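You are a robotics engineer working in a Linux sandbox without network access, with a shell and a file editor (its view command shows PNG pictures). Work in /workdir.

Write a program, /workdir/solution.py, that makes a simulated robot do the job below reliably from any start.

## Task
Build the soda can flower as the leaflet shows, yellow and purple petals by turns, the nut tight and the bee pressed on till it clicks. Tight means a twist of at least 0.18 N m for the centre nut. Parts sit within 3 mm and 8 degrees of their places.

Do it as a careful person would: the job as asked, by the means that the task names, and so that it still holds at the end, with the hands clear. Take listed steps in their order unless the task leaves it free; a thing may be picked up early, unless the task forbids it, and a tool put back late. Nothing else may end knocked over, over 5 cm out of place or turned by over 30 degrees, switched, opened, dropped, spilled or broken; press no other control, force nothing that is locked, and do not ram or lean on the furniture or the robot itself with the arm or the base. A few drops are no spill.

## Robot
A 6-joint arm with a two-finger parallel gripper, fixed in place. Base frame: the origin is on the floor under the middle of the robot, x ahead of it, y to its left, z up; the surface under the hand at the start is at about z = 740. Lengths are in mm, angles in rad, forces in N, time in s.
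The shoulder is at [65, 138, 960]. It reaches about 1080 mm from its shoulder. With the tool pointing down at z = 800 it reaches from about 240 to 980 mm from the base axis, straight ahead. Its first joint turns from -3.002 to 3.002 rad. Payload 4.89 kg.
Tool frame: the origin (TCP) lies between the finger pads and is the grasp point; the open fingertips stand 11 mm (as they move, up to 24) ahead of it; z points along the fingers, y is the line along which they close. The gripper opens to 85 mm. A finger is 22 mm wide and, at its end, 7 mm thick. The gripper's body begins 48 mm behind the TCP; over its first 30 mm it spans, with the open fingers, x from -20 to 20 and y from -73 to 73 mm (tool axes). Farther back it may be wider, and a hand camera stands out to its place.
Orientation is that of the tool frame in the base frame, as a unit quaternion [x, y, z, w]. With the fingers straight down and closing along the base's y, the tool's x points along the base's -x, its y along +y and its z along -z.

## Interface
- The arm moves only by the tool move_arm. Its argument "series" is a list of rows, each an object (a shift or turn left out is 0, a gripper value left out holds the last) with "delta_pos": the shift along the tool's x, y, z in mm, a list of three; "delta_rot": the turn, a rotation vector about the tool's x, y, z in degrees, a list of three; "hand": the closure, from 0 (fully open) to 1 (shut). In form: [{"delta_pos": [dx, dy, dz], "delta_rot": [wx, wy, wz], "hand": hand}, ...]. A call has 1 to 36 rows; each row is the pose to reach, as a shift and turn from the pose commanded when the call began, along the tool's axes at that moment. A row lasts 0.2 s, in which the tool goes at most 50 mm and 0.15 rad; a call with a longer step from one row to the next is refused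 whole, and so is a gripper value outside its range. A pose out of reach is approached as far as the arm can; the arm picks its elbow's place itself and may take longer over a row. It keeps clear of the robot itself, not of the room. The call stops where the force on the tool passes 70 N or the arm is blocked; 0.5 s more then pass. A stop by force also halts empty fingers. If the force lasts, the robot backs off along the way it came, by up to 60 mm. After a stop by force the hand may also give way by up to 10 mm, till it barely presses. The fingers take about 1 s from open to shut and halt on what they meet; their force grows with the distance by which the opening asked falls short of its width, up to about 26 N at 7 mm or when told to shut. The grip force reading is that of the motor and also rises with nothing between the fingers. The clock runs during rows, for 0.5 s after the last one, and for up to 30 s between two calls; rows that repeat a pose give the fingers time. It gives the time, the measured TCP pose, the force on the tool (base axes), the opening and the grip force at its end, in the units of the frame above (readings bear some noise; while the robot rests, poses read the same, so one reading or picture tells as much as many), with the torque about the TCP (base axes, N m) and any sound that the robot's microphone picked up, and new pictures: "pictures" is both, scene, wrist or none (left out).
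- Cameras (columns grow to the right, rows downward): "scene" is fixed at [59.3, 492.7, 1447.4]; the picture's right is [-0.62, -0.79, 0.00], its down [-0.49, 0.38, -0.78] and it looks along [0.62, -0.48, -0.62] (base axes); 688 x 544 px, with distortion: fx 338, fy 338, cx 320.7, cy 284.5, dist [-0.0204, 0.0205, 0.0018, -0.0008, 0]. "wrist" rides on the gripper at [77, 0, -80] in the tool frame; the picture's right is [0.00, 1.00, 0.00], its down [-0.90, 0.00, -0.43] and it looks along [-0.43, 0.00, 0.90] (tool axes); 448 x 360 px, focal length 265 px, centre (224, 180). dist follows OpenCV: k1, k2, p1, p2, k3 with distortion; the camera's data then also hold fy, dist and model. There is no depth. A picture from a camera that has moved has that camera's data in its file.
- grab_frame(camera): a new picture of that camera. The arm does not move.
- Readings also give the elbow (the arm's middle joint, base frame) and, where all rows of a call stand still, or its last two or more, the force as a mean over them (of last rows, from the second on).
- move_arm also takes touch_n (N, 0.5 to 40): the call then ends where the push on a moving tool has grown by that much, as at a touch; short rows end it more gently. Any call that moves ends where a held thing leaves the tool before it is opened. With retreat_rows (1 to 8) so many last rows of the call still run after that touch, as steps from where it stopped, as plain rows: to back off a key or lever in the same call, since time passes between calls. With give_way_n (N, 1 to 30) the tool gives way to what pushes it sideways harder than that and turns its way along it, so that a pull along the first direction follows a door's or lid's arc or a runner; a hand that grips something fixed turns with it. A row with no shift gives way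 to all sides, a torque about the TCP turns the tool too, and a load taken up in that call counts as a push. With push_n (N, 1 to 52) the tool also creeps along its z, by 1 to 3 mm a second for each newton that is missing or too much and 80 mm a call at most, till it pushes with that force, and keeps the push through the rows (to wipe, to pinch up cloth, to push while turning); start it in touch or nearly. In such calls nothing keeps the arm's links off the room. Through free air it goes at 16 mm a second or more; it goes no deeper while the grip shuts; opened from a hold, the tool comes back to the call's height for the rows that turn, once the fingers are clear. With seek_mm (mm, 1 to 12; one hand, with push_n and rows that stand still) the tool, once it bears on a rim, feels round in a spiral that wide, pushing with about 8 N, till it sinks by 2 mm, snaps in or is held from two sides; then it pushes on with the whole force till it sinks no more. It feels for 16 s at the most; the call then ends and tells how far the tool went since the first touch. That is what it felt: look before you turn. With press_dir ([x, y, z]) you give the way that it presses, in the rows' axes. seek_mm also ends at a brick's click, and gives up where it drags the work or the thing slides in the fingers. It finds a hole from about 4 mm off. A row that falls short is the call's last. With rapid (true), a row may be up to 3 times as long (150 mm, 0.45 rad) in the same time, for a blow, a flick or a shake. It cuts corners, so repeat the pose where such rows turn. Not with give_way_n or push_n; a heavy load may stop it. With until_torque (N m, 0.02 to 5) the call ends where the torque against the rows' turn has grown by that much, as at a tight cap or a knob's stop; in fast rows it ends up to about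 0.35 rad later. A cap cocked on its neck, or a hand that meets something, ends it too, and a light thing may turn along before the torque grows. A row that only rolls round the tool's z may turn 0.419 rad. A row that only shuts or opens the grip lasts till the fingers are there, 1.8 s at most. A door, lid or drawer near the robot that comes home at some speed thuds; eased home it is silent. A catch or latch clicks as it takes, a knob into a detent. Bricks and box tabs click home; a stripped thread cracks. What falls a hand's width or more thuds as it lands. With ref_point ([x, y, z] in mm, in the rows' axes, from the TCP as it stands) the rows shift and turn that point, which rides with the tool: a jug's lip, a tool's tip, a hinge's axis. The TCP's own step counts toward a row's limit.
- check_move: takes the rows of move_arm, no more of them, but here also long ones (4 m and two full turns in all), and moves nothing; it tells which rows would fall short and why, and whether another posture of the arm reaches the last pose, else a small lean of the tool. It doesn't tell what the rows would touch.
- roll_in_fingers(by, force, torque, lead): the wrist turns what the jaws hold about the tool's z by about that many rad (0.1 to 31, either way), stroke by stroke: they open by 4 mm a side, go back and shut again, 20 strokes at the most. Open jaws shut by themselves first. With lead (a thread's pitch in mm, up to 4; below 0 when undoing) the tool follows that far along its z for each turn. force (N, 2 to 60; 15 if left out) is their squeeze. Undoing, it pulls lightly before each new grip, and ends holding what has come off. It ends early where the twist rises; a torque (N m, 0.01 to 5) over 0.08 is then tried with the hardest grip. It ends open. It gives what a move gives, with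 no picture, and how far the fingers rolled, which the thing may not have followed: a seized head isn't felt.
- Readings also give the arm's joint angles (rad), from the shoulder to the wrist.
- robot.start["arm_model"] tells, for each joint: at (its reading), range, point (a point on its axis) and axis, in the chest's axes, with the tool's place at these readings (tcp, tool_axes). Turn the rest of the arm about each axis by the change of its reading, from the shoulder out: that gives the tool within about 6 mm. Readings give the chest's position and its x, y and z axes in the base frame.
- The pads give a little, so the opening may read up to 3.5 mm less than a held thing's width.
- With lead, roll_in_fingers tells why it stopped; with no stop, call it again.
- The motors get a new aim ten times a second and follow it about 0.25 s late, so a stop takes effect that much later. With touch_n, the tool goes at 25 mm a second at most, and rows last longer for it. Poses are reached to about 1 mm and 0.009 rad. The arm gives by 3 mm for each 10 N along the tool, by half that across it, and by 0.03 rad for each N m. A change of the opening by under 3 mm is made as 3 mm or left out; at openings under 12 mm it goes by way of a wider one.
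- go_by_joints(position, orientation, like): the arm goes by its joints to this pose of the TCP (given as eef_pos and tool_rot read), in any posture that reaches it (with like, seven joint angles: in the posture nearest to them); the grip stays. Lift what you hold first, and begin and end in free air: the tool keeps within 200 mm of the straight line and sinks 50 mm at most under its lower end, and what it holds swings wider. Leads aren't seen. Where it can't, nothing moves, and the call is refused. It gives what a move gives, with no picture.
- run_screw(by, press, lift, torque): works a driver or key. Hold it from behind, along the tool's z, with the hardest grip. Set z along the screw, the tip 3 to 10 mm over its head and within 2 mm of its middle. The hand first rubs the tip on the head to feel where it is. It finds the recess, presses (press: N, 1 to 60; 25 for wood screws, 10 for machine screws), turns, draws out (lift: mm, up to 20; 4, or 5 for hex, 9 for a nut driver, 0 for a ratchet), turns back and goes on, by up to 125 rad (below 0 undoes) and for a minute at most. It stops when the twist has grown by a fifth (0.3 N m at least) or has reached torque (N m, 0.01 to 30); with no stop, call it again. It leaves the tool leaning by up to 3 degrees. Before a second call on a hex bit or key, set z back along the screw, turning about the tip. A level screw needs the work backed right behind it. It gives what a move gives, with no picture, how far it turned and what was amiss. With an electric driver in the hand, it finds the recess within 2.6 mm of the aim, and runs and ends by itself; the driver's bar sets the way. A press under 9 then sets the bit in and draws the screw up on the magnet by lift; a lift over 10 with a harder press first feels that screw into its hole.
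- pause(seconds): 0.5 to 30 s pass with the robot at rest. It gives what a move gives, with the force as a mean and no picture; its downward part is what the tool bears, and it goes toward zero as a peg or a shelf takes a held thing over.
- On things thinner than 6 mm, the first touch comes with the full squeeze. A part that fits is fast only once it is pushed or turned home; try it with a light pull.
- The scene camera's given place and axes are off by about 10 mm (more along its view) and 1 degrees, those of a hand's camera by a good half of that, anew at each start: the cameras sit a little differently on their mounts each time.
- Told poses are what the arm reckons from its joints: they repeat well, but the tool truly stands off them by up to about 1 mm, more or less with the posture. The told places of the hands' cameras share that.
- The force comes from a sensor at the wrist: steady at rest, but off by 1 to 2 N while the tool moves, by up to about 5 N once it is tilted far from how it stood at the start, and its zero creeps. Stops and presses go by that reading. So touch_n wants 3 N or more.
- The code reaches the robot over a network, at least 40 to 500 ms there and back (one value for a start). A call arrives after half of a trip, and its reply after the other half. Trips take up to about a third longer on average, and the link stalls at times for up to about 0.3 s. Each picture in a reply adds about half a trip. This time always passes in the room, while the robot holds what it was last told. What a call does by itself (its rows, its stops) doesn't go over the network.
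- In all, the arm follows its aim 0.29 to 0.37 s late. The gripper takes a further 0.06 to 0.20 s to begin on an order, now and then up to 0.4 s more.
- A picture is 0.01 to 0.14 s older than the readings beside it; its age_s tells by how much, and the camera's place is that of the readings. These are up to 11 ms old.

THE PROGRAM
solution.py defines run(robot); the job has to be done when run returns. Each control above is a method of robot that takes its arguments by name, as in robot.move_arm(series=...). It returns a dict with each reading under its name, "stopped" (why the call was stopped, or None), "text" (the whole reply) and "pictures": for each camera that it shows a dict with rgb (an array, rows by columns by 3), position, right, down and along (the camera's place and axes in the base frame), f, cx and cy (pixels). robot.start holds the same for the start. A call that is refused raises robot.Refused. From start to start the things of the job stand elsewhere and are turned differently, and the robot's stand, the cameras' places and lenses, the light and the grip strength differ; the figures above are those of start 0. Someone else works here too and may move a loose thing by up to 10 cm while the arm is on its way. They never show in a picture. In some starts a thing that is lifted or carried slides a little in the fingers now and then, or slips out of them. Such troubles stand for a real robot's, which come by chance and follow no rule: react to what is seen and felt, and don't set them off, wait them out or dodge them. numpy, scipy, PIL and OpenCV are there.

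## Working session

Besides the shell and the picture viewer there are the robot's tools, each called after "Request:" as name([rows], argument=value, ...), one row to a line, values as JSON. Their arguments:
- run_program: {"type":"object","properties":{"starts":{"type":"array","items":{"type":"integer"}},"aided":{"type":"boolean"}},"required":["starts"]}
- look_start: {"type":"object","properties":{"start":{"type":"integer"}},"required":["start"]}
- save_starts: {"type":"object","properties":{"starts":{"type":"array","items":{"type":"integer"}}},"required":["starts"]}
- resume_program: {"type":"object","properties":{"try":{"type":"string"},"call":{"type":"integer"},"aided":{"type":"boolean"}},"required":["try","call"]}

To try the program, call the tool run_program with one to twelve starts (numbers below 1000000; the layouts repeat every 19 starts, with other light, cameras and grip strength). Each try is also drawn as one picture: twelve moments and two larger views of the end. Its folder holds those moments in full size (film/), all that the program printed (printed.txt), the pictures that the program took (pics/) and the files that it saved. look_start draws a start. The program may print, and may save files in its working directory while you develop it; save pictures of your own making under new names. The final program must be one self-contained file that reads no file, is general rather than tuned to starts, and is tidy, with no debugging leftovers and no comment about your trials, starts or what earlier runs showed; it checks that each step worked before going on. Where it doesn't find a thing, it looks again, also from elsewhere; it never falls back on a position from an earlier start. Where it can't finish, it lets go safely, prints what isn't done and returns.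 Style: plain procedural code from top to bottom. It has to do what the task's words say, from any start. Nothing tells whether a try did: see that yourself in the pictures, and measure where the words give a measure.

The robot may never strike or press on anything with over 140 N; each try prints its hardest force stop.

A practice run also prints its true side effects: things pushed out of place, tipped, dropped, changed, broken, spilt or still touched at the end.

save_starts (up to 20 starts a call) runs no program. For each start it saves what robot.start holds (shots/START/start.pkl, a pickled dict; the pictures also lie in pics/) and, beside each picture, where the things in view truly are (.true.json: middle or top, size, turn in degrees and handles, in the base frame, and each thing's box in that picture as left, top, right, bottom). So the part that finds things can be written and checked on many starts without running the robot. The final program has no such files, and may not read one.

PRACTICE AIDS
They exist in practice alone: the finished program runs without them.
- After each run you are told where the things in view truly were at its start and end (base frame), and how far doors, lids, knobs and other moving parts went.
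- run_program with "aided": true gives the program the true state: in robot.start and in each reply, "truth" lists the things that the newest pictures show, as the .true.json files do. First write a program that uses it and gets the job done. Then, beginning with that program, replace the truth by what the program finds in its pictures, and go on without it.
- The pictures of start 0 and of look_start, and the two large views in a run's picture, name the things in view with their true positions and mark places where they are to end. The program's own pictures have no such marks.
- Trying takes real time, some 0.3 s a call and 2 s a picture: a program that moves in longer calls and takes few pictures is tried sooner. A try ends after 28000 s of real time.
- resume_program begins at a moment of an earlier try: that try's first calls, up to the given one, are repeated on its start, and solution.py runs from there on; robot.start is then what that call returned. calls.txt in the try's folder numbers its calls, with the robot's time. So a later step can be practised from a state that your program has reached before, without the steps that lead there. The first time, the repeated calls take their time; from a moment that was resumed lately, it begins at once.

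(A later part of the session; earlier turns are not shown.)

```bash
cd /workdir && cat src/50_survey.py src/60_plan.py
```

```text
# ---------------------------------------------------------------- finding the parts

CELL = 6.0
GRID = np.stack(np.meshgrid(np.arange(180, 1230, CELL), np.arange(-860, 600, CELL), [TABLE_Z], indexing="ij"), -1)[:, :, 0]
NEEDED = {"stand": 1, "hub": 1, "spacer": 3, "leaves": 2, "calyx": 1, "dome": 1, "nut": 1, "bee": 1, "yellow": 5, "purple": 5}
PETALS = ("yellow", "purple")
TUMBLED = {"petal on its side": PETALS, "overturned petal": PETALS, "spacer on its side": ("spacer",)}


def cell_of(point):
    index = np.round((np.asarray(point)[:2] - GRID[0, 0, :2]) / CELL).astype(int)
    return tuple(np.clip(index, 0, np.array(GRID.shape[:2]) - 1))


def morph(mask, operation, radius):
    return cv2.morphologyEx(mask.astype(np.uint8), operation, disc(round(radius / CELL))) > 0


def map_table(views):
    """Maps where the table is, where it is bare, and where wood, paper or something big stands on it."""
    labels = np.array([labels_at(view, GRID) for view in views])
    seen = np.maximum((labels != HIDDEN).sum(0), 1)
    bare = morph(among(labels, "table").sum(0) > 0.2 * seen, cv2.MORPH_OPEN, 6)
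    _, patches, stats, _ = cv2.connectedComponentsWithStats(bare.astype(np.uint8))
    bare = patches == 1 + stats[1:, cv2.CC_STAT_AREA].argmax()
    corners = cv2.boxPoints(cv2.minAreaRect(cv2.findNonZero(bare.astype(np.uint8))))
    top = cv2.fillConvexPoly(np.zeros(bare.shape, np.uint8), np.round(corners).astype(np.int32), 1) > 0
    covered = top & ~morph(bare, cv2.MORPH_OPEN, 12)
    big = morph(morph(covered, cv2.MORPH_OPEN, 80), cv2.MORPH_DILATE, 36) & covered
    wood = sum(among(labels_at(view, GRID + 19 * UP), "wood") for view in views) > 0.55 * seen
    state.table = SimpleNamespace(top=top, bare=bare, big=big, wood=wood, white=among(labels, "white grey").sum(0) > 0.5 * seen)


def views_of(point, views, count):
    """The nearest views that show the point and what is round it."""
    showing = [view for view in views if np.mean(labels_at(view, point + ring(25, 0, 6)) != HIDDEN) > 0.8]
    return sorted(showing, key=lambda view: np.linalg.norm(view.eye - point))[:count]


def seeds_for(kind, views):
    """Places on the table where patches of the part's colours lie."""
    near_table = morph(state.table.bare, cv2.MORPH_DILATE, 72) & ~state.table.big
    seeds = []
    for names, height, least, most in SHAPES[kind].seeds:
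        points = np.array([point for view in views for point in blobs(view, names, TABLE_Z + height, least, most)
                           if near_table[cell_of(point)] and angle_between(view.eye - point, UP) < 50])
        while len(points):
            near = np.linalg.norm(points[:, None] - points, axis=2) < 8 + np.sqrt(least) / 6
            group = near[near.sum(1).argmax()]
            seeds.append(points[group].mean(0))
            points = points[~group]
    return seeds


def middle_of(kind, pose):
    return pose[0] + pose[1] @ SHAPES[kind].middle


def spread_of(kind, shift, twist):
    """How far a loose part may be off a guess: three shifts and three turns."""
    shape = SHAPES[kind]
    return [shift, shift, 0.2 + 0.7 * shift * shape.play, twist * shape.play, twist * shape.play, twist if shape.period else 0]


def search_part(kind, seed, views):
    """The best match for a part near the seed, from the colours alone."""
    shape = SHAPES[kind]
    turns = [(attitude(yaw, pitch, roll), z) for pitch, roll, z in shape.rests
             for yaw in np.arange(0, shape.period or 1, 3 if kind == "hub" else 12)]
    guesses = [(level(seed, TABLE_Z + z) + shift - R @ shape.middle, R)
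               for R, z in turns for shift in [0 * UP, *ring(4.5, 0, 6), *ring(9, 0, 10)]]
    return search_pose(shape.marks, guesses, views, spread_of(kind, 2.8, 5))


def measure_part(kind, pose, views):
    """Fits a loose part to the views; gives how sure the fit is, and the pose."""
    shape = SHAPES[kind]
    share, pose = fit_pose(shape.outline, pose, views, spread_of(kind, 4, 5.5), reaches=(3, 2, 1.5))
    return pose_match(shape.marks, pose, views) ** 2 * (0.5 + 0.5 * share), pose


def find_parts(kind, views, least, count=4):
    """All parts of a kind that the views show, the surest first; each is fitted to so many views."""
    found = []
    for seed in seeds_for(kind, views):
        near = views_of(seed, views, count)
        score, pose = search_part(kind, seed, near) if near else (0, None)
        if score ** 2 > least:
            score, pose = measure_part(kind, pose, near)
            found.append(SimpleNamespace(kind=kind, score=score, pose=pose))
    parts = []
    for part in sorted(found, key=lambda part: -part.score):
        if part.score > least and all(apart(middle_of(kind, part.pose), middle_of(kind, other.pose)) > 18 for other in parts):
            parts.append(part)
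    return parts


# ---------------------------------------------------------------- calibration

def calibrate(views, hub):
    """Finds how the camera really sits on the hand from the hub's slots; gives the views that showed them, and the misfit."""
    def hub_pose(x):
        return hub.pose[0] + [x[6], x[7], 0.0], turn([0, 0, x[8]]) @ hub.pose[1]

    points, tangents = hub_outline(UP)
    sightings = []
    for view in views:
        place_camera(view, state.mount)
        seeds = [hub.pose[0]] + [seed for seed in blobs(view, "wood white", TABLE_Z + 12, 6500, 15000) if apart(seed, hub.pose[0]) < 40]
        score, pose = max((search_part("hub", seed, [view]) for seed in seeds), key=lambda fit: fit[0])
        share, (p, R) = fit_pose(hub_outline, pose, [view], [5, 5, 15, 1, 1, 3], reaches=(4, 2.5, 2, 1.5))
        if score > 0.5 and share > 0.6:
            R = R @ turn([0, 0, -36 * round(heading(hub.pose[1].T @ R[:, 0]) / 36)])
            pixels, normals, weight = edges_near(view, points @ R.T + p, tangents @ R.T, 1.5)
            sightings.append((view, pixels, normals, weight * (labels_at(view, points @ R.T + p) != HIDDEN)))

    def misfit(x):
        p, R = hub_pose(x)
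        errors = [x[:6] / [8, 8, 12, 0.7, 0.7, 0.7]]
        for view, pixels, normals, weight in sightings:
            place_camera(view, x[:6])
            errors.append(((project(view, points @ R.T + p) - pixels) * normals).sum(1) * weight)
        return np.concatenate(errors)

    result = least_squares(misfit, np.r_[state.mount, 0, 0, 0], loss="soft_l1", f_scale=0.5)
    state.mount, hub.pose = result.x[:6], hub_pose(result.x)
    return [sighting[0] for sighting in sightings], np.median(abs(result.fun))


# ---------------------------------------------------------------- keeping clear

ROOMY = 10.0


def spheres_of(kind, pose):
    bulk = np.array(SHAPES[kind].bulk, float)
    return np.column_stack([bulk[:, :3] @ pose[1].T + pose[0], bulk[:, 3]])


def footprint(spheres, margin):
    mask = np.zeros(GRID.shape[:2], np.uint8)
    for sphere in spheres:
        cv2.circle(mask, [int(index) for index in cell_of(sphere)[::-1]], round((sphere[3] + margin) / CELL), 1, -1)
    return mask > 0


def scenery(without=None, built=None):
    """Spheres round the stand, what is built on it and the loose parts."""
    things = [("stand", (state.stand, np.eye(3)))]
    things += [(kind, shifted(pose, state.stand)) for kind, pose in (state.built.values() if built is None else built)]
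    things += [(part.kind, part.pose) for part in state.loose if part is not without]
    return np.vstack([spheres_of(kind, pose) for kind, pose in things])


def map_obstacles():
    """Fills racks, leaning leaflets, the wall and all unknown things with points."""
    table = state.table
    solid = table.top & ~table.bare
    rack = morph(solid & table.wood & ~table.big, cv2.MORPH_OPEN, 6)
    for part in state.loose:
        rack &= part.kind in PETALS or ~footprint(spheres_of(part.kind, part.pose), 8 if part.kind in TUMBLED else 14)
    other = solid & ~footprint(scenery(), 14) & ~morph(rack, cv2.MORPH_DILATE, 18)
    near_clutter = morph(table.big & table.wood, cv2.MORPH_DILATE, 150) & ~morph(table.big, cv2.MORPH_DILATE, 18)
    slim = morph(other & near_clutter & morph(table.top, cv2.MORPH_ERODE, 48), cv2.MORPH_OPEN, 6)
    other = morph(other, cv2.MORPH_OPEN, 12) | morph(slim, cv2.MORPH_DILATE, 18)
    paper = other & table.big & (cv2.blur(table.white.astype(np.float32), (9, 9)) > 0.25)
    height = np.where(other, 910.0, np.where(rack, 758.0, 0.0))
    depth = np.zeros(paper.shape[1])
    for row in range(len(paper)):
        depth = (depth + CELL) * other[row]
        height[row] = np.where(paper[row], np.minimum(TABLE_Z + 1.8 * depth, 1020), height[row])
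    wall = np.nonzero(table.bare.any(1))[0].max() + 2
    height[wall:wall + 1] = 1400
    tops = np.column_stack([GRID[height > 0][:, :2], height[height > 0]])
    rim = height - cv2.erode(height, np.ones((3, 3), np.uint8)) > 15
    sides = [GRID[rim & (height > z)] + (z - TABLE_Z) * UP for z in range(750, 1400, 10)]
    state.obstacles = cKDTree(np.vstack([tops, *sides, [(0, 0, 0)]]))


def hand_spheres(gap):
    """Spheres round the hand in the tool frame; the first twelve are the fingertips."""
    half, tip = gap / 2, fingertip(gap)
    spheres = [(x, s * (half + 3.5), tip - z, 3.5) for s in (-1, 1) for x in (-7.5, 0, 7.5) for z in (3.5, 11)]
    for s in (-1, 1):
        spheres += [(x, s * (half + 7), tip - 22, 7) for x in (-5, 5)]
        spheres += [(0, s * (half + 12), tip - 38, 13), (0, s * max(half + 16, 38), -38, 18),
                    (0, s * (40 + 0.15 * gap), -62, 22), (0, s * 18, -68, 22)]
    return np.array(spheres + [(0, 0, z, 42) for z in (-112, -145, -180, -212)] + [(82, 0, -92, 27), (52, 0, -104, 20)])


def clearance(pose, gap, spheres, load=None):
    """Room in mm round hand, wrist and load at a tool pose; below zero where it collides or is out of reach."""
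    p, R = pose
    _, last, spare, links = arm_posture(p, R)
    if spare < 0 or abs(last) > 172:
        return -1000.0
    body = hand_spheres(gap) if load is None else np.vstack([hand_spheres(gap), load])
    centres = np.vstack([p + body[:, :3] @ R.T, links])
    room = np.minimum(state.obstacles.query(centres, distance_upper_bound=120)[0], centres[:, 2] - TABLE_Z)
    room = np.minimum(room, (cdist(centres, spheres[:, :3]) - spheres[:, 3]).min(1)) - np.r_[body[:, 3], [60] * len(links)]
    room[:12] = np.where(room[:12] < 2, 4 * room[:12] + 4, room[:12] + 10)
    return room.min()


def within_reach(pose, z, pull=0.0):
    """The pose lifted to the height z and drawn towards the robot until the arm reaches it."""
    inward = -unit(level(pose[0] - state.shoulder, 0))
    p = level(pose[0], max(z, pose[0][2])) + pull * inward
    for _ in range(25):
        if -np.inf < arm_posture(p, pose[1])[2] < 12:
            p = p + 12 * inward
    return p, pose[1]


def travel(goal, gap=None, look=False):
    """Goes to a tool pose by the first way that has room; tells whether the arm got there."""
    start, spheres = state.aim, scenery()
    width = max(finger_gap(), gap or 0)
    load = spheres_of(state.load.kind, state.load.held) if state.load else None
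    wanted = min(18, clearance(start, width, spheres, load) - 1, clearance(goal, width, spheres, load) - 1)
    ways = [[]] + [[within_reach(start, z, pull), within_reach(goal, z, pull)]
                   for pull in (0, 60, 160) for z in (max(start[0][2], goal[0][2], 880), 1010, 1070)]
    best_room, best_poses = -np.inf, None
    for way in ways:
        corners = [start] + [via for via in way if min(np.linalg.norm(via[0] - end[0]) for end in (start, goal)) > 3] + [goal]
        legs = list(zip(corners, corners[1:]))
        room = min(clearance(pose, width, spheres, load) for leg in legs for pose in poses_between(*leg, step=18))
        if room > best_room:
            best_room, best_poses = room, [pose for leg in legs for pose in poses_between(*leg) + [leg[1]]]
        if room >= wanted:
            break
    return best_room > min(wanted, 0) - 3 and run_poses(best_poses, gap=gap, look=look)


def roomiest(options, room_of):
    """Of (penalty, choice) pairs the choice with the least penalty, counting lack of room as one too."""
    best_cost, best = np.inf, None
    for penalty, choice in sorted(options, key=lambda option: option[0]):
        if penalty >= best_cost:
            break
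        room = room_of(choice)
        if room > 0 and penalty + 3 * max(0.0, ROOMY - room) < best_cost:
            best_cost, best = penalty + 3 * max(0.0, ROOMY - room), choice
    return best, best_cost


def viewpoint(target, towards_eye, distance, gap=85):
    """A free tool pose whose camera looks at the target from about this direction."""
    options = []
    for yaw in range(-180, 180, 20):
        for pitch in (-30, -18, -6, 6, 18):
            R = downward(yaw, pitch)
            back = -R @ CAMERA_AXES[:, 2]
            for extra in (0, 50, 110):
                penalty = angle_between(back, towards_eye) + 0.15 * extra + 0.04 * swing(R, state.aim[1])
                options.append((penalty, (target + (distance + extra) * back - R @ CAMERA_AT, R)))
    spheres = scenery()
    return roomiest(options, lambda pose: clearance(pose, gap, spheres) - 10)[0]


# ---------------------------------------------------------------- the flower's plan

STACK = [("spacer", 52), ("leaves", 68), ("spacer", 80), ("leaves", 96), ("spacer", 108), ("calyx", 124), ("hub", 140)]
SEATS = {"dome": 153.5, "nut": 167.5, "bee": 184.0}


def slot_pose(index, hub):
    return compose(hub, (SLOT_RADIUS * spoke(36 * index) + HUB_THICK * UP, attitude(36 * index)))


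def whole_flower():
    """All parts up to the petals at their places, relative to the stand."""
    stack = [(kind, (z * UP, attitude(state.axis))) for kind, z in STACK]
    return stack + [(PETALS[index % 2], slot_pose(index, stack[-1][1])) for index in range(10)]


def hub_pose():
    return shifted(state.built["hub"][1], state.stand)


def places_for(kind):
    """The poses on the flower that the part may take now, each with its name."""
    if kind in PETALS:
        return [(index, slot_pose(index, hub_pose())) for index in range(PETALS.index(kind), 10, 2) if index not in state.built]
    yaw = heading(hub_pose()[1][:, 0]) if "hub" in state.built else state.axis
    period = 72 if kind == "bee" else SHAPES[kind].period or 12
    return [(kind, (level(state.stand, STEM_TOP + 5), attitude(yaw + offset))) for offset in range(0, 360, period)]


def grips_for(part):
    """Tool poses in the part's frame by which it can be taken, each with a penalty."""
    shape = SHAPES[part.kind]
    tip = fingertip(shape.width)
    if part.kind in PETALS:
        yaws = [(side + offset, abs(offset) / 3 + side / 6) for side in (0, 180) for offset in (0, -12, 12, -24, 24)]
    elif part.kind == "leaves":
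        yaws = [(side + offset, abs(offset) / 3) for side in (0, 180) for offset in (0, -15, 15, -30, 30)]
    elif part.kind == "bee":
        yaws = [(0, 0), (180, 0)]
    else:
        yaws = [(yaw, 0) for yaw in range(0, 360, 12)]
    grips = []
    for pitch in (0, -10, 10, -20, 20):
        point = (shape.tips + max(0.0, 11 * np.sin(np.radians(abs(pitch))) - 1)) * UP
        for yaw, penalty in yaws:
            R = downward(yaw, pitch)
            grips.append((penalty + abs(pitch) * (1.0 if part.kind in PETALS else 2.5), (point - tip * R[:, 2], R)))
    return grips


def turning_grips(part):
    """Like grips_for, for a tumbled part; the camera has to be on the side that comes up."""
    shape, grips = SHAPES[part.kind], []
    for back, edge in shape.turns:
        up = unit(part.pose[1][2] - (part.pose[1][2] @ back) * back)
        for rank, lean in enumerate(np.radians(shape.leans)):
            z, wide = -np.cos(lean) * up - np.sin(lean) * back, np.cos(lean) * back - np.sin(lean) * up
            point = edge * back + (shape.tips + 22 * np.sin(lean)) * up + 11 * wide
            grips += [(3 * rank + 40 * (1 - s), (point - fingertip(shape.width) * z, np.column_stack([s * wide, np.cross(z, s * wide), z])))
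                      for s in (-1, 1)]
    return grips


def failures_near(pose, distance):
    return sum(np.linalg.norm(pose[0] - tried[0]) < distance and swing(pose[1], tried[1]) < 25 for tried in state.failed)


def grip_room(part, grip, spheres):
    tool = compose(part.pose, grip)
    return min(clearance(backed(tool, distance), SHAPES[part.kind].opening, spheres) for distance in (0, 15, 35, 60))


def place_room(kind, tool, spheres):
    gap = SHAPES[kind].opening if kind in (*PETALS, *TUMBLED) else SHAPES[kind].width
    return min(clearance(shifted(tool, height * UP), gap, spheres) for height in (1, 30))


def choose_grip(part, places=None, built=None):
    """The best grip that has room on the table and, if places are given, at one of them; and its cost."""
    spheres = scenery(part, built)

    def room_of(grip):
        room = grip_room(part, grip, spheres)
        if room > 0 and places and not any(place_room(part.kind, compose(pose, grip), spheres) > 0 for _, pose in places):
            return -1.0
        return room

    def awkwardness(grip):
        tool = compose(part.pose, grip)
        return abs(arm_posture(*tool)[1]) / 60 + 15 * failures_near(tool, 15)

    grips = turning_grips(part) if part.kind in TUMBLED else grips_for(part)
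    return roomiest([(penalty + awkwardness(grip), grip) for penalty, grip in grips], room_of)


def free_spots():
    """Bare places on the table, each with a penalty for being far off, cramped or near the flower."""
    bare = state.table.bare & ~footprint(scenery(), 0)
    room = cv2.distanceTransform(np.pad(bare, 1).astype(np.uint8), cv2.DIST_L2, 5)[1:-1, 1:-1] * CELL
    excess = (np.maximum(0, 105 - room) + np.maximum(0, 290 - np.linalg.norm(GRID - state.stand, axis=2))
              + np.maximum(0, abs(np.hypot(GRID[..., 0], GRID[..., 1]) - 600) - 200))
    cost = np.where(room > 45, np.linalg.norm(GRID - state.aim[0], axis=2) / 25 + excess / 2, np.inf)[::7, ::7].ravel()
    return [(cost[index], GRID[::7, ::7].reshape(-1, 3)[index]) for index in np.argsort(cost)[:50] if cost[index] < np.inf]


def resting_place(part):
    """The best pose in which to set the held part on the table, such that it is easy to take again."""
    shape, spots, spheres, options = SHAPES[part.kind], free_spots(), scenery(), []
    tips = np.array([(x, s * (shape.opening / 2 + 7), fingertip(shape.width)) for x in (-11, 11) for s in (-1, 1)])
    hull = np.vstack([shape.hull, (tips - part.held[0]) @ part.held[1]])
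    for penalty, pitch, roll in shape.downs:
        for yaw in range(0, 360, 20):
            R = attitude(yaw, pitch, roll)
            facing = heading(R[:, 0] if abs(R[2, 2]) > 0.7 else -R[:, 2])
            foot = level(-R @ (shape.hull.mean(0)), 1 - (hull @ R[2]).min())
            if (R @ part.held[1].T)[2, 2] < -0.1:
                options += [(penalty + cost + abs(wrap(facing - heading(spot))) / 20, (spot + foot, R)) for cost, spot in spots]
    return roomiest(options, lambda pose: -1 if failures_near(pose, 120) else place_room(part.kind, compose(pose, inverse(part.held)), spheres))[0]
```

```bash
cd /workdir && cat src/70_actions.py
```

```text
# ---------------------------------------------------------------- looking

SURVEY = ([(410, y, -12) for y in (280, 80, -120, -320, -520)] + [(570, y, -12) for y in (-520, -320, -120, 80, 280)]
          + [(690, 280, 3), (700, 80, 3), (700, -120, 3), (690, -320, 3), (660, -520, 8)])
EDGES = ([(270, y, 0.3) for y in (320, 110, -100, -310, -520)] + [(480, -700, -0.3), (760, -680, -0.7)]
         + [(1000, y, -0.7) for y in (-420, -120, 180)] + [(760, 420, -0.4), (480, 420, -0.2)])


def go(pose, gap=None, look=False):
    """Travels to the pose; gives the view from there if asked for."""
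    if not travel(pose, gap, look):
        raise Setback("the arm found no way through")
    return take_view(state.reply) if look else None


def look_from(target, towards_eye, distance, gap=85):
    pose = viewpoint(target, towards_eye, distance, gap)
    return [take_view(state.reply)] if pose and travel(pose, gap, look=True) else []


def rise():
    """Draws the hand back and up, clear of all that is on the table."""
    move(backed(state.aim, 30), step=15)
    if not travel(within_reach((state.aim[0], downward(lean_and_yaw(*state.aim)[1])), 1060)):
        move(within_reach(state.aim, 1060), step=20)


def look_round():
    """Takes pictures of the whole table from above."""
    rise()
    replies = []
    for x, y, pitch in SURVEY:
        R = downward(0, pitch)
        if move((np.array([x, y, 1130.0]) - R @ CAMERA_AT, R), gap=85, look=True):
            replies.append(state.reply)
    if state.tint is None:
        state.tint = table_tint([reply["pictures"]["wrist"]["rgb"] for reply in replies[:10]])
    return [take_view(reply) for reply in replies]


def flower_spheres():
    return np.vstack([np.zeros((0, 4))] + [spheres_of(kind, shifted(pose, state.stand)) for kind, pose in state.built.values()])


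def blank_out(view):
    """Marks as hidden what the flower covers in the view."""
    for sphere in flower_spheres():
        depth = (sphere[:3] - view.eye) @ view.axes[:, 2]
        if depth > 40:
            middle = [int(v) for v in project(view, sphere[:3])]
            cv2.circle(view.labels, middle, int(view.f * (sphere[3] + 5) / depth), HIDDEN, -1)
    return view


def still_needed(kind):
    return NEEDED[kind] - sum(built == kind for built, _ in state.built.values())


def is_missing(kind):
    """Whether a part that could be of this kind is neither built in nor known to lie on the table."""
    def short_of(kinds):
        return sum(map(still_needed, kinds)) > sum(part.kind in kinds or TUMBLED.get(part.kind) == kinds for part in state.loose)

    return kind != "stand" and short_of(TUMBLED.get(kind, (kind,))) and (kind not in PETALS or short_of(PETALS))


def take_stock(views):
    """Finds the loose parts in the views."""
    for view in views:
        blank_out(view)
    state.loose = [part for kind in NEEDED if kind != "stand" and still_needed(kind) > 0
                   for part in find_parts(kind, views, SHAPES[kind].sure)[:still_needed(kind)]]


def is_new(part):
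    return all(apart(a, b) > 16 for other in state.loose
               for a, b in [(part.pose[0], other.pose[0]), (middle_of(part.kind, part.pose), middle_of(other.kind, other.pose))])


def look_closer(views):
    """Looks closely at whatever may be a missing part, upright or fallen over."""
    def candidates(views, least):
        parts = [part for kind in filter(is_missing, SHAPES) for part in find_parts(kind, views, least * SHAPES[kind].sure)]
        return sorted(filter(is_new, parts), key=lambda part: -part.score / SHAPES[part.kind].sure)

    for likely in candidates(views, 0.6)[:8]:
        if is_missing(likely.kind) and is_new(likely):
            middle, away = middle_of(likely.kind, likely.pose), heading(likely.pose[1][:, 2])
            close = [blank_out(view) for side in (-35, 35) for view in look_from(middle, UP + 0.7 * spoke(away + side), 180)]
            state.loose += [part for part in candidates(close, 1) if apart(middle_of(part.kind, part.pose), middle) < 50][:1]


def complete_stock(views):
    """Searches for the parts that the views did not show: fallen over, at the table's edges or under the flower."""
    look_closer(views)
    if any(map(is_missing, SHAPES)):
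        sights = [(np.array([x, y, TABLE_Z]), UP + lean * spoke(heading((x, y))), 370) for x, y, lean in EDGES]
        sights += [(state.stand + 90 * spoke(side), UP + 0.9 * spoke(side), 290) for side in range(30, 360, 60)]
        views = views + [view for sight in sights for view in look_from(*sight)]
        take_stock(views)
        look_closer(views)


def get_bearings():
    """Maps the table, calibrates the camera and finds the stand and the parts."""
    views = look_round()
    for calibrated in (False, True):
        map_table(views)
        stands, hubs = (find_parts(kind, views, 0.3, 4 if calibrated else 1) for kind in ("stand", "hub"))
        if not stands or not hubs:
            raise Setback("the stand or the hub is not in sight")
        state.stand = level(stands[0].pose[0], TABLE_Z)
        take_stock(views)
        map_obstacles()
        if not calibrated:
            middle = hubs[0].pose[0] + HUB_THICK * UP
            close = [view for side in (-90, 0, 90)
                     for view in look_from(middle, UP - 0.45 * spoke(heading(middle) + side), 190)]
            for _ in range(3):
                used, error = calibrate(close + views_of(middle, views, 5), hubs[0])
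            yaws = [heading(view.R[:, 0]) for view in used]
            if len(used) < 4 or error > 0.6 or np.linalg.norm(spoke(np.array(yaws)).mean(0)) > 0.92:
                raise Setback("the camera is not calibrated")
            for view in views:
                place_camera(view, state.mount)
    complete_stock(views)
    map_obstacles()
    state.axis = arm_posture(state.stand + 200 * UP, downward())[0] + 18


def unblocked(outline, pose, spheres):
    """The outline without the points that the spheres hide from the eye."""
    centres = (spheres[:, :3] - pose[0]) @ pose[1]

    def seen(eye):
        points, tangents = outline(eye)
        offsets = centres - points[:, None]
        along = (offsets * unit(eye - points)[:, None]).sum(2)
        free = ~((along > spheres[:, 3]) & ((offsets ** 2).sum(2) - along ** 2 < spheres[:, 3] ** 2)).any(1)
        return points[free], tangents[free]

    return seen


def in_the_way(view):
    """Spheres round all that may hide a part of the flower in this view."""
    held = [spheres_of(state.load.kind, compose((view.p, view.R), state.load.held))] if state.load else []
    return np.vstack([flower_spheres(), *held])


def track_stand(views):
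    """Follows the pot and its stem; tells whether the views show them."""
    guess = state.stand, np.eye(3)
    outline = unblocked(lambda eye: joined(stand_outline(eye), stem_outline(eye)), guess, in_the_way(views[0]))
    share, pose = fit_pose(outline, guess, views, [3, 3, 0.3, 0.01, 0.01, 0.01])
    if share > 0.3:
        state.stand = level(pose[0], TABLE_Z)
    return share > 0.3


def set_hub(pose, colours):
    """Notes where the hub is, and the petals in its slots."""
    state.stand = level(pose[0], TABLE_Z)
    hub = (pose[0][2] - TABLE_Z) * UP, attitude(heading(pose[1][:, 0]))
    state.built = {name: entry for name, entry in state.built.items() if name not in range(10)}
    state.built["hub"] = "hub", hub
    state.built.update({index: (colour, slot_pose(index, hub)) for index, colour in colours.items()})


def track_hub(views):
    """Follows the hub on the stem, and the petals with it; tells whether the views show it."""
    colours = {index: state.built[index][0] for index in range(10) if index in state.built}
    free = [index for index in range(10) if index not in colours]
    p, R = hub_pose()
    spheres = in_the_way(views[-1])
    spheres = spheres[spheres[:, 2] > p[2] + 9]
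    fits = []
    for yaw in (0, -4, 4, -8, 8, -12, 12, -16, 16):
        guess = p, turn([0, 0, yaw]) @ R
        outline = unblocked(lambda eye: hub_outline(eye, free), guess, spheres)
        share, pose = fit_pose(outline, guess, views, [3, 3, 0.8, 0.3, 0.3, 3], reaches=(5, 3, 2, 1.5))
        fits.append((share * slot_match(pose, views), pose))
    score, pose = max(fits, key=lambda fit: fit[0])
    if score > 0.33:
        outline = unblocked(lambda eye: raised_hub_outline(eye, free), pose, spheres)
        _, pose = fit_pose(outline, pose, list(map(without_wood, views)), [1, 1, 0.8, 0.3, 0.3, 1.5], reaches=(2, 1.5, 1.5))
        set_hub(pose, colours)
    return score > 0.33


def count_petals(views):
    """Reads from the views which slots hold which petals; yellow ones count as the even slots."""
    hub, colours = hub_pose(), {}
    for index in range(10):
        seat = compose(slot_pose(index, hub), (0 * UP, attitude(0, 4)))
        score, colour = max((pose_match(SHAPES[colour].marks[:2], seat, views), colour) for colour in PETALS)
        if score > 0.55:
            colours[index] = colour
    if sum(colour != PETALS[index % 2] for index, colour in colours.items()) > len(colours) / 2:
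        hub, colours = (hub[0], hub[1] @ attitude(36)), {(index - 1) % 10: colour for index, colour in colours.items()}
    set_hub(hub, colours)


def track_flower(views):
    return track_hub(views) if "hub" in state.built else track_stand(views)


def stem_top(view):
    """Where the stem's end is, by a view from above and by what stands round it."""
    share, pose = fit_pose(stem_outline, (state.stand, np.eye(3)), [view], [1, 1, 0.01, 0.01, 0.01, 0.01], reaches=(3, 2, 1.5))
    seen = share > 0.55 and apart(pose[0], state.stand) < 2
    return level((pose[0] + state.stand) / 2 if seen else state.stand, STEM_TOP)


def find_flower():
    """Looks for the stand, or the hub once it is on, from two sides."""
    kind = "hub" if "hub" in state.built else "stand"
    target = level(state.stand, 894 if kind == "hub" else 850)
    towards = heading(state.stand)
    views = [view for side in (-50, 50)
             for view in look_from(target, UP - 0.5 * spoke(towards + side), 190 if kind == "hub" else 250)]
    if not views:
        raise Stuck("the stand cannot be looked at")
    if not track_flower(views):
        guesses = [(state.stand + [x, y, 0], np.eye(3)) for x in range(-120, 121, 6) for y in range(-120, 121, 6)]
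        state.stand = search_pose(SHAPES["stand"].marks, guesses, views, [3, 3, 0, 0, 0, 0])[1][0]
        if not track_flower(views):
            raise Setback("the " + kind + " is not where it was")
    if kind == "hub":
        count_petals(views)
    return views


def recheck(part, views):
    """Measures a loose part anew in close views."""
    marks = SHAPES[part.kind].marks
    guesses = part.pose, search_pose(marks, [part.pose], views, spread_of(part.kind, 2.3, 3))[1]
    part.score, part.pose = max((measure_part(part.kind, guess, views) for guess in guesses), key=lambda fit: fit[0])
    if part.score < SHAPES[part.kind].sure * 0.72 or pose_match(marks, part.pose, views[-1:]) < 0.5:
        raise Setback("the " + part.kind + " is not where it was")


def check_hold(part, view):
    """Measures how the part sits in the fingers, unless an earlier view showed that better and it has not slid since."""
    shape, view = SHAPES[part.kind], in_hand(view)
    if part.kind in PETALS:
        outline, spread, view = held_petal_outline, [1.0, 0.6, 0.4, 0.5, 2, 3], without_wood(view)
    else:
        outline, spread = shape.outline, [1.5, 0.3, 0.7, 0.3, 1.5, 3 if shape.period else 0.01]
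    (p, R), fits = part.gripped, []
    for slide in (0, 2.5, 4.5, 6.5):
        for yaw in (0, -5, 5, -10, 10) if shape.period and part.kind != "bee" else (0,):
            share, pose = fit_pose(outline, (p + slide * UP, R @ attitude(yaw)), [view], spread)
            fits.append((share - 0.005 * abs(yaw) - 0.08 * (slide > 0) - 0.06 * (pose[0][0] - p[0]) ** 2, share, pose))
    _, share, pose = max(fits, key=lambda fit: fit[0])
    if share > part.clearness or share > 0.6 and np.linalg.norm(pose[0] - part.held[0]) > 1.2:
        part.held, part.clearness = pose, share


# ---------------------------------------------------------------- handling

# A petal is let go with its blade raised and the inner edge of its tab, the heel, just inside the slot.
DIP_TILT, DIP_HEEL = 6.0, np.array([-4.6, 0.0, -1.2])


def grip_pose(part, places):
    grip, _ = choose_grip(part, places)
    if grip is None:
        raise Setback("the " + part.kind + " cannot be gripped where it lies")
    return grip


def pick_up(part, places=None):
    """Looks closely at the part, grips it and lifts it."""
    shape, views = SHAPES[part.kind], []
    grip = grip_pose(part, places)
    if shape.play or part.kind in TUMBLED:
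        side = part.pose[1][:, 1] * np.sign((state.aim[0] - part.pose[0]) @ part.pose[1][:, 1])
        side = spoke(heading(part.pose[1][:, 2]) + 35) if part.kind in TUMBLED else side
        views += look_from(middle_of(part.kind, part.pose), UP + 0.8 * side, 170)
    tool = compose(part.pose, grip)
    wide = 60 if shape.play and clearance(backed(tool, 60), 60, scenery(part)) > 0 else shape.opening
    views.append(go(backed(tool, 60), wide, look=True))
    recheck(part, views)
    grip = grip_pose(part, places)
    go(backed(compose(part.pose, grip), 60), shape.opening)
    state.failed.append(compose(part.pose, grip))
    if not move(backed(compose(part.pose, grip), 22), step=20, look=True):
        raise Setback("the hand met something over the " + part.kind)
    recheck(part, views + [take_view(state.reply)])
    tool = compose(part.pose, grip)
    if not feel(tool) and np.linalg.norm(tool_pose()[0] - tool[0]) > 2:
        raise Setback("the fingers met something at the " + part.kind)
    gap = set_gap(48 if part.kind == "dome" else 0)
    if abs(gap - shape.width) > 2.5:
        set_gap(shape.opening)
        raise Setback("the fingers missed the " + part.kind)
    state.failed.pop()
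    p, R = compose(inverse(tool_pose()), part.pose)
    part.held = part.gripped = p - [0, p[1] - inverse(grip)[0][1], 0], R
    part.clearness = 0.3
    state.loose.remove(part)
    state.load = part
    out = part.pose[1][:, 2] if part.kind in PETALS else UP
    if not (move(shifted(state.aim, 16 * out), step=5) and move(within_reach(state.aim, state.aim[0][2] + 30), step=15)):
        raise Setback("the " + part.kind + " did not come along")


def holding_at(pose):
    """The tool pose that holds the load at this pose."""
    return compose(pose, inverse(state.load.held))


def imbalance(index):
    """How lopsided the hub is loaded with one more petal in this slot."""
    return np.linalg.norm(sum(spoke(36 * slot) for slot in range(10) if slot == index or slot in state.built))


def best_place(places, height, drawback=lambda name: 0.0):
    """Of the named poses the one that the hand reaches with most ease."""
    spheres = scenery()
    options = []
    for name, pose in places:
        last = arm_posture(*holding_at(shifted(pose, height * UP)))[1]
        options.append((abs(last - arm_posture(*state.aim)[1]) / 30 + abs(last) / 60 + 30 * drawback(name), (name, pose)))
    place, _ = roomiest(options, lambda place: place_room(state.load.kind, holding_at(shifted(place[1], height * UP)), spheres))
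    if place is None:
        raise Setback("there is no room to place the " + state.load.kind)
    return place


def let_go(gap, clear):
    """Opens the fingers and draws them straight back."""
    set_gap(gap)
    state.load = None
    return move(backed(state.aim, clear), step=8, look=True)


def put_down():
    """Sets the load on the table, the right way up if the hand can hold it so."""
    part = state.load
    pose = resting_place(part)
    if pose is None:
        raise Stuck("there is no room to set the " + part.kind + " down")
    state.failed.append(pose)
    go(holding_at(shifted(pose, 40 * UP)))
    go(holding_at(shifted(pose, 14 * UP)))
    state.failed.pop()
    feel(holding_at(pose), step=3)
    let_go(SHAPES[part.kind].opening, 40)
    part.pose = shifted(pose, -UP)
    state.loose.append(part)


def show_load(pose):
    """Holds the load at this pose and measures how it sits in the fingers; gives the view."""
    part = state.load
    go(holding_at(pose))
    run_poses([state.aim], look=True)
    if abs(finger_gap() - SHAPES[part.kind].width) > 2.5:
        raise Setback("the " + part.kind + " has slipped in the fingers")
    view = take_view(state.reply)
    check_hold(part, view)
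    return view


def line_up(pose, earlier=()):
    """Holds the load at this pose and measures it and the flower, in this view and the earlier ones."""
    views = [*earlier, show_load(pose)]
    if not track_flower(views):
        raise Setback("the flower is not where it was")
    return views


def thread(part, seat, lowest=892.0):
    """Leads the held part down the stem until it is at its seat, the TCP is at its lowest or it meets something."""
    _, (_, R) = best_place(places_for(part.kind), 0)
    ahead, aside = (unit(level(holding_at((UP, R))[1][:, axis], 0)) for axis in (0, 1))
    hole = DOME_HOLE if part.kind == "dome" else 0.0
    back = 62 if part.kind in ("leaves", "calyx", "hub") else 40
    for offset in (0 * ahead, 1.2 * ahead, -1.2 * ahead, aside, -aside, 2.4 * ahead, -2.4 * ahead):
        top = stem_top(line_up((level(state.stand, STEM_TOP + 22) - back * ahead, R))[0]) + offset
        move(holding_at((top + 14 * UP, R)))
        ease_down(holding_at((top + (1.5 - hole) * UP, R)), part.held[0] + hole * part.held[1][:, 2], 2, slack=(0.25, 0.25))
        feel(holding_at((top - (6 + hole) * UP, R)), step=3, force=7)
        if compose(tool_pose(), part.held)[0][2] + hole < STEM_TOP - 4:
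            feel(holding_at((level(top, max(TABLE_Z + seat, lowest - part.held[0][2])), R)), force=6)
            return R
        move(holding_at((top + 14 * UP, R)), step=5)
    raise Setback("the " + part.kind + " did not go onto the stem")


def stack_ring(part, name, seat):
    """Slides a spacer, a collar, the hub or the dome down the stem; the fingers stay above the petals' knobs."""
    R = thread(part, seat + 1.5, 933.5 if name == "dome" else 892)
    state.built[name] = part.kind, (seat * UP, R)
    let_go(SHAPES[part.kind].width + (6 if name == "dome" else 12), STEM_TOP + 35 - state.aim[0][2])


def set_petal(part):
    """Dips the held petal's tab into the mouth of a free slot of its colour and lets it slide in."""
    index, seat = best_place(places_for(part.kind), 0, imbalance)
    views = line_up(shifted(seat, 46 * UP))
    for shift in ring(55, 75, 4, 36 * index + 45):
        if part.clearness < 0.6 and place_room(part.kind, holding_at(shifted(seat, shift)), scenery()) > 5:
            show_load(shifted(seat, shift))
    for height in (42, 38):
        views = line_up(shifted(slot_pose(index, hub_pose()), height * UP), views)
    if part.clearness < 0.4 or np.linalg.norm(part.held[0] - part.gripped[0]) > 1.3:
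        raise Setback("the " + part.kind + " petal has slid in the fingers")
    seat = slot_pose(index, hub_pose())
    heel, R = TAB * (-1, 0, 1), attitude(0, -DIP_TILT)
    dipped = holding_at(compose(seat, (DIP_HEEL - R @ heel, R)))
    for _ in range(3):
        if ease_down(dipped, part.held[0] + part.held[1] @ heel, 1.6 - DIP_HEEL[2], seat[1], (0.25, 0.13))[2] < -DIP_HEEL[2] - 0.55:
            break
    state.built[index] = part.kind, shifted(seat, -state.stand)
    let_go(19, 30)


def screw_nut(part):
    """Runs the nut down the thread until it is tight."""
    thread(part, SEATS["nut"])
    state.built["nut"] = "nut", (SEATS["nut"] * UP, np.eye(3))
    state.load = None
    slide = part.held[0][2] - part.gripped[0][2]
    if slide > 1.5:
        set_gap(36)
        feel(backed(state.aim, -slide), step=2)
    for _ in range(6):
        reply = take_reply(state.robot.roll_in_fingers(by=20, force=20, torque=0.22, lead=1.25))
        if "rose to the torque" in (reply["stopped"] or ""):
            break
    else:
        raise Stuck("the nut does not get tight")
    move(backed(state.aim, 45), step=10, look=True)


def press_bee(part):
    """Presses the bee's cap onto the stem's end until it clicks."""
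    R = thread(part, SEATS["bee"])
    for _ in range(10):
        move(shifted(state.aim, -2 * UP), step=2)
        if "snap" in state.reply["text"] or "click" in state.reply["text"] or abs(state.reply["wrist_force"][2]) > 45:
            break
    state.built["bee"] = "bee", (SEATS["bee"] * UP, R)
    let_go(SHAPES["bee"].opening, 45)
```

```bash
cd /workdir && cat src/80_run.py src/x_dev.py src/x_exp5.py pol.py ed.py dev.py show.py
```

```text
# ---------------------------------------------------------------- the job

def next_step():
    """The name and kind of the first part that the leaflet still asks for."""
    steps = [("hub" if kind == "hub" else kind + str(seat), kind) for kind, seat in STACK]
    steps += [(index, colour) for first, colour in enumerate(PETALS) for index in range(first, 10, 2)]
    steps += [(kind, kind) for kind in SEATS]
    return next((step for step in steps if step[0] not in state.built), None)


def clear_the_way():
    """Moves one part that the finished flower would overhang; tells whether there was one."""
    for part in state.loose:
        if part.kind in (*PETALS, *SEATS) and apart(part.pose[0], state.stand) < 230 and not getattr(part, "moved", False):
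            if choose_grip(part, None, whole_flower())[1] > choose_grip(part)[1] + 14:
                pick_up(part)
                put_down()
                part.moved = True
                return True
    return False


def do_step(name, kind):
    parts = [part for part in state.loose if part.kind == kind]
    if not parts:
        raise Setback("no " + kind + " is in sight")
    places = places_for(kind)
    part = min(parts, key=lambda part: choose_grip(part)[1] + 0.01 * apart(part.pose[0], state.stand))
    pick_up(part, places)
    if kind in PETALS:
        set_petal(part)
    elif kind == "nut":
        screw_nut(part)
    elif kind == "bee":
        press_bee(part)
    else:
        stack_ring(part, name, SEATS["dome"] if kind == "dome" else STACK[len(state.built)][1])
    if kind in ("hub", *PETALS):
        find_flower()


def recover():
    """Sets down what is still in the hand and looks at everything afresh."""
    if state.load and finger_gap() > 8:
        rise()
        put_down()
    state.load = None
    if state.axis is None:
        get_bearings()
    else:
        views = look_round()
        take_stock(views)
        complete_stock(views)
    find_flower()


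def build():
    surveys, lost = 0, True
    while next_step():
        try:
            if lost:
                surveys += 1
                recover()
            tumbled = [part for part in state.loose if part.kind in TUMBLED and choose_grip(part)[0]]
            lost = bool(tumbled)
            if tumbled and surveys < 20:
                pick_up(tumbled[0])
                put_down()
            elif state.built or not clear_the_way():
                do_step(*next_step())
        except Setback as setback:
            print("Setback:", setback)
            lost, state.setbacks = True, state.setbacks + [(len(state.built), str(setback))]
            if surveys > 24 or state.setbacks.count(state.setbacks[-1]) > 3:
                raise Stuck(setback)


def run(robot):
    state.robot, state.shoulder = robot, np.array(robot.start["chest position"]) + [60, 0, 0]
    state.mount, state.tint, state.axis, state.stand, state.obstacles = np.zeros(6), None, None, 0 * UP, cKDTree([0 * UP])
    state.built, state.loose, state.load, state.failed, state.setbacks = {}, [], None, [], []
    take_reply(robot.start)
    try:
        build()
        print("The flower is built.")
    except Stuck as trouble:
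        print("Not done from the", next_step()[1], "on:", trouble)
    try:
        if state.load and finger_gap() > 8:
            rise()
            put_down()
        rise()
    except (Stuck, Setback) as trouble:
        print("The hand is not free:", trouble)


# ---- development wrapper
import pickle as _pk, time as _tm, os as _os, copy as _cp, traceback as _tb
_L = SimpleNamespace(n=0, fit=0, f=None, truth={})
def _log(*a):
    if _L.f is None: _L.f = open('log.txt', 'w')
    print(*a, file=_L.f, flush=True)
def _r(v, d=1): return '(' + ' '.join(('%.' + str(d) + 'f') % x for x in np.ravel(v)) + ')'
def _ypr(R): return Rotation.from_matrix(R).as_euler('ZYX', degrees=True)
def _ps(pose): return _r(pose[0]) + _r(_ypr(pose[1]))
class _Robot:
    def __init__(s, r): s.r = r; s.start = r.start; s.Refused = r.Refused
    def __getattr__(s, name):
        def call(**k):
            rep = getattr(s.r, name)(**k); _L.n += 1
            heard = [l for l in rep['text'].split('\n') if l.startswith('heard')]
            st = (rep['stopped'] or '')[:110]
            if st.startswith('the force on the tool changed'): st = 'TOUCH'
            R = Rotation.from_quat(rep['tool_rot']).as_matrix() @ TOOL_DOWN
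            _log('    #%d %.0fs' % (_L.n, rep['time_s']), name[:4], 'T' if 'touch_n' in k else '', _r(rep['eef_pos']), _r(_ypr(R), 0), 'F', _r(rep['wrist_force']), 'g', rep['finger_gap'], 'PIC' if rep.get('pictures') else '', st, *heard)
            if rep.get('pictures'):
                q = dict(rep); q['pictures'] = {'wrist': dict(rep['pictures']['wrist'])}
                q['pictures']['wrist']['rgb'] = cv2.imencode('.png', q['pictures']['wrist']['rgb'])[1]
                q['mount'], q['tint'] = state.mount, state.tint
                _pk.dump(q, open('r%03d.pkl' % _L.n, 'wb'))
            _L.last = rep
            return rep
        return call
def _wrap(name, before=None, after=None):
    f = globals()[name]
    def g(*a, **k):
        if before: before(*a, **k)
        out = f(*a, **k)
        if after: after(out, *a, **k)
        return out
    globals()[name] = g
def _tv(out, reply): out.n = _L.n if reply is _L.last else -1; out.truth = reply.get('truth', [])
_wrap('take_view', after=_tv)
def _near(views, p):
    T = [t for v in views for t in getattr(v, 'truth', [])]
    if not T: return ''
    t = min(T, key=lambda t: np.linalg.norm(np.array(t['centre']) - p))
    return 'truth %s %s yaw %s tilt %s' % (t['name'][:8], _r(t['centre']), t.get('yaw'), t.get('tilt')) if np.linalg.norm(np.array(t['centre']) - p) < 60 else ''
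def _fp(out, outline, guess, views, *a, **k):
    _L.last_fit = out; _L.best = max(getattr(_L, 'best', 0), out[0])
    if getattr(_L, 'quiet', 0): return
    _pk.dump([(v.n, project(v, visible_outline(outline, out[1], v)[0])) for v in views], open('f%03d_%d.pkl' % (_L.n, _L.fit), 'wb')); _L.fit += 1
    _log('   fit%d' % (_L.fit - 1), 'share %.2f' % out[0], _ps(out[1]), 'moved', _r(out[1][0] - guess[0]), _r(Rotation.from_matrix(out[1][1] @ guess[1].T).as_rotvec(degrees=True)))
_wrap('fit_pose', after=_fp)
def _q(d):
    def f(*a, **k): _L.quiet = getattr(_L, 'quiet', 0) + d
    return f
for _n in ('find_parts', 'calibrate', 'track_hub', 'check_hold'): _wrap(_n, _q(1), _q(-1))
_wrap('calibrate', after=lambda out, *a: _log('  calib', len(out[0]), round(out[1], 2), _r(state.mount, 2)))
_wrap('take_stock', after=lambda out, *a: _log('  stock', *['%s%s%.2f' % (p.kind[:3], _r(p.pose[0], 0), p.score) for p in state.loose]))
_wrap('recheck', after=lambda out, part, views: _log('  recheck %.2f' % part.score, _near(views, middle_of(part.kind, part.pose))))
_wrap('check_hold', lambda part, v: setattr(_L, 'best', 0) or part.clearness == 0.3 and _log('  held before', _ps((part.gripped[0], TOOL_DOWN @ part.gripped[1]))), lambda out, part, v: _log('  held after ', _ps((part.held[0], TOOL_DOWN @ part.held[1])), '%.2f %.2f' % (_L.best, part.clearness)))
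_wrap('measure_part', after=lambda out, kind, pose, views: kind in TUMBLED and not getattr(_L, 'quiet', 0) and _log('  measure', kind, '%.2f' % out[0], _ps(out[1])))
_wrap('look_closer', after=lambda out, v: _log('  closer', *['%s%s%.2f' % (p.kind, _ps(p.pose), p.score) for p in state.loose if p.kind in TUMBLED], 'missing', list(filter(is_missing, SHAPES))))
_wrap('resting_place', after=lambda out, part: _log('  resting', out and _ps(out)))
_wrap('count_petals', after=lambda out, v: _log('  slots', ''.join(state.built[i][0][0] if i in state.built else '.' for i in range(10))))
_wrap('stem_top', after=lambda out, v: _log('  stem', _r(out - state.stand)))
_wrap('track_flower', after=lambda out, views: _log('  track', out, _ps(hub_pose()) if 'hub' in state.built else _r(state.stand), _near(views, level(state.stand, 890 if 'hub' in state.built else 837))))
def _ck():
    _pk.dump({k: v for k, v in vars(state).items() if k not in ('robot', 'reply')}, open('ck%03d.pkl' % _L.n, 'wb'))
_wrap('do_step', lambda name, kind: (_log('STEP', name, kind, '#%d' % _L.n), _ck()))
_wrap('pick_up', lambda part, *a: _log(' pick', part.kind, _ps(part.pose)))
for _n in ('look_closer', 'put_down', 'recover', 'find_flower', 'thread', 'set_petal', 'let_go'): _wrap(_n, lambda *a, _n=_n: _log(' ' + _n))
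_print = print
def print(*a, **k):
    _print(*a, **k)
    if 'file' not in k: _log('PRINT', *a)
_run = run
def run(robot):
    try: _run(_Robot(robot))
    except Exception: _log(_tb.format_exc()); _print(_tb.format_exc()[-600:])
    _print('calls', _L.n, 'time', _L.last['time_s'])

def _petals(rep):
    return ' '.join('%s%d:%d/%d' % (t['name'][0], t['yaw'], t['centre'][2], t['tilt']) for t in rep.get('truth', []) if 'petal' in t['name'] and t['centre'][2] > 780)
def _poll(tag, rep=None):
    rep = rep or state.robot.r.grab_frame(camera='wrist')
    _log('   POLL', tag, rep.get('time_s'), _petals(rep), *[l for l in rep['text'].split('\n') if l.startswith('heard')], [(t['centre'], t['yaw'], t['tilt']) for t in rep['truth'] if 'hub' in t['name']])
    if tag == 'in':
        q = dict(rep); q['pictures'] = {'wrist': dict(rep['pictures']['wrist'])}; q['pictures']['wrist']['rgb'] = cv2.imencode('.png', q['pictures']['wrist']['rgb'])[1]
        q['mount'], q['tint'], q['eef_pos'], q['finger_gap'] = state.mount, state.tint, state.reply['eef_pos'], state.reply['finger_gap']; _pk.dump(q, open('r%03d.pkl' % _L.n, 'wb'))
_S = int(_os.getcwd().split('start')[-1])
_VS = {0: (0, -4.7, -1.7), 1: (6, -4.6, -1.8), 2: (10, -4.45, -2.0), 3: (10, -4.45, -1.2)}
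_V = {8: 0, 0: 0, 29: 0, 4: 1, 12: 1, 31: 1, 44: 2, 13: 2, 24: 2, 46: 3, 2: 3, 34: 3}[_S]
DIP_TILT, DIP_HEEL = _VS[_V][0], np.array([_VS[_V][1], 0, _VS[_V][2]])
def _b(gap, clear):
    _L.pet = state.load.kind in PETALS and state.aim[0][2] > 880
    if _L.pet:
        index = list(state.built)[-1]; seat = slot_pose(index, hub_pose())
        rel = compose(inverse(seat), compose(tool_pose(), state.load.held))
        _log('VARIANT', _V, 's%d' % index, _r(rel[0] + rel[1] @ (TAB * (-1, 0, 1)), 2))
        _poll('in')
_wrap('let_go', _b, lambda out, *a: 'hub' in state.built and _poll('up', state.reply))
_wrap('find_flower', None, lambda out: 'hub' in state.built and _poll('wait', state.reply))
_next = next_step
def next_step():
    step = _next()
    if step and step[1] in PETALS and not any(p.kind == step[1] for p in state.loose) and not state.load:
        if any(p.kind == 'purple' for p in state.loose) and places_for('purple'): return 1, 'purple'
        return None
    return step
import sys,re
for d in sys.argv[1:]:
    print('\n==',d,end=''); last=None
    for l in open(d+'/log.txt'):
        l=l.rstrip()
        if l.startswith('STEP') and l.split()[2] in ('yellow','purple','dome','nut','bee'): print('\n'+l.split()[2][:2],end=' ')
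        elif l.startswith('VARIANT'): print('[',*l.split()[2:],']',end=' ')
        elif l.startswith('MISS'): print('MISS',end=' ')
        elif 'POLL' in l:
            P=re.findall(r'[yp](-?\d+):(\d+)/(\d+)',l); tag=l.split()[1]
            odd=['%s/%s'%p[1:] for p in P if not(int(p[1])<=895 and int(p[2])<=8) and not (tag in('pre','in') and int(p[2])<=4 and int(p[1])>896 and p==max(P,key=lambda p:int(p[1])))]
            h=re.findall(r'\(\[[-\d., ]+ (\d+)\.0\], ([-\d]+)\.0, (\d+)\)',l)
            s=(len(P),odd,h)
            if s!=last: print(tag,len(P),*odd,*['h%s,%s,%s'%(x[0][1:],x[1],x[2]) for x in h],end='; ')
            last=s
            if 'heard' in l: print('THUD@'+tag,end=' ')
        elif 'heard' in l: print('THUD#',end=' ')
import re
def sub(f,a,b,cnt=1):
    f='/workdir/src/'+f; s=open(f).read(); assert a in s,(f,a); open(f,'w').write(s.replace(a,b) if cnt==0 else s.replace(a,b,cnt))
def func(f,name,new):
    f='/workdir/src/'+f; s=open(f).read(); i=s.index('\ndef '+name+'(')+1; m=re.search(r'\n\n\n|\Z',s[i:])
    open(f,'w').write(s[:i]+new.strip('\n')+(s[i+m.start():] or '\n') if new.strip() else s[:i]+s[i+m.end():])
import glob,sys,time,pickle
for f in sorted(glob.glob('/workdir/src/[0-9]*.py')): exec(compile(open(f).read(),f,'exec'))
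from tl import ld,sheet
PAL=np.uint8([(120,150,120),(255,255,255),(160,160,170),(230,180,120),(255,240,0),(0,200,0),(170,0,220),(110,50,20),(255,90,40),(0,0,0),(0,0,120)])
def pal(v):
    l=v.labels; im=PAL[np.log2(np.maximum(l&1023,1)).astype(int)].copy(); im[l&1024>0]//=2; im[l==HIDDEN]=(0,0,120); return im
def load(s,names=None):
    R=[ld(f'/workdir/data/{s}/s{k}.pkl') for k in range(15)]
    state.tint=table_tint([r['pictures']['wrist']['rgb'] for r in R[:10]]); state.mount=np.zeros(6)
    state.shoulder=np.array([60,0,960.])
    return [take_view(r) for r in R]
def rgb(v): return v.smooth.clip(0,255).astype(np.uint8)
def crop(v,p,outl=(),half=60,s=3,img=None):
    c=project(v,np.array(p,float)); im=cv2.getRectSubPix(rgb(v) if img is None else img,(2*half,2*half),tuple(map(float,c)))
    im=cv2.resize(im,None,fx=s,fy=s,interpolation=cv2.INTER_CUBIC)
    for o,pose in outl:
        for u,w in (project(v,visible_outline(o,pose,v)[0])-c+half)*s-.5: cv2.circle(im,(int(round(u)),int(round(w))),1,(255,0,0),-1)
    return im
def rv(d,n):
    r=ld(f'/workdir/runs/{d.replace("/","_start")}/r{n:03d}.pkl'); r['pictures']['wrist']['rgb']=cv2.imdecode(r['pictures']['wrist']['rgb'],1)
    state.tint,state.mount=(r['tint'] if r['tint'] is not None else rv(d,20 if n<20 else n+3) and state.tint),r['mount']; v=take_view(r); v.n=n; v.truth=r.get('truth',[]); v.rgb=r['pictures']['wrist']['rgb']; return v
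import re
def nums(s): return [np.array(list(map(float,g.split()))) for g in re.findall(r'\(([-\d. ]+)\)',s)]
def pose_of(p,e): return p,Rotation.from_euler('ZYX',e,degrees=True).as_matrix()
def holds(d):
    """(n, held before, hub fit) for first in-hand petal views of a run"""
    L=open(f'/workdir/runs/{d.replace("/","_start")}/log.txt').read().split('\n'); out=[]; kind=None; n=0; first=False
    for i,l in enumerate(L):
        if l.startswith(' pick'): kind=l.split()[1]; first=True
        if l.startswith('    #'): n=int(l.split()[0][1:])
        if l.startswith('  held before') and first:
            first=False; p,e=nums(l); p,R=pose_of(p,e); out.append((kind,n,(p,TOOL_DOWN@R),pose_of(*nums(L[i+3])[:2])))
    return out
def resid(v,points,tangents,reach=3):
    pix,nrm,w=edges_near(v,points,tangents,reach); e=((pix-project(v,points))*nrm).sum(1)
    return np.where((w>0.3)&(labels_at(v,points)!=HIDDEN),e,np.nan),nrm
import sys,glob,pickle,numpy as np,cv2
from tl import sheet
# show.py run ncol scale n1 n2 ... [--box x0 y0 x1 y1] [--plain]
a=sys.argv[1:]; box=None; plain='--plain' in a
if plain: a.remove('--plain')
if '--box' in a: i=a.index('--box'); box=list(map(int,a[i+1:i+5])); del a[i:i+5]
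d=glob.glob('runs/'+a[0].replace('/','_start'))[0]; ncol=int(a[1]); s=float(a[2]); ims=[]
for n in map(int,a[3:]):
    r=pickle.load(open(f'{d}/r{n:03d}.pkl','rb')); im=cv2.imdecode(r['pictures']['wrist']['rgb'],1)
    x0,y0,x1,y1=box or (0,0,448,360)
    im=cv2.resize(im[y0:y1,x0:x1],None,fx=s,fy=s,interpolation=cv2.INTER_CUBIC if s>1 else cv2.INTER_AREA)
    if not plain:
        for f in sorted(glob.glob(f'{d}/f{n:03d}_*.pkl'))+sorted(glob.glob(f'{d}/f{n+1:03d}_*.pkl')):
            for m,px in pickle.load(open(f,'rb')):
                if m==n:
                    for u,v in (px-[x0,y0]+.5)*s-.5: cv2.circle(im,(int(round(u)),int(round(v))),1,(255,0,0),-1)
    ims.append(im)
sheet(ims,ncol,'v/a.png',1,False,a[3:])
```

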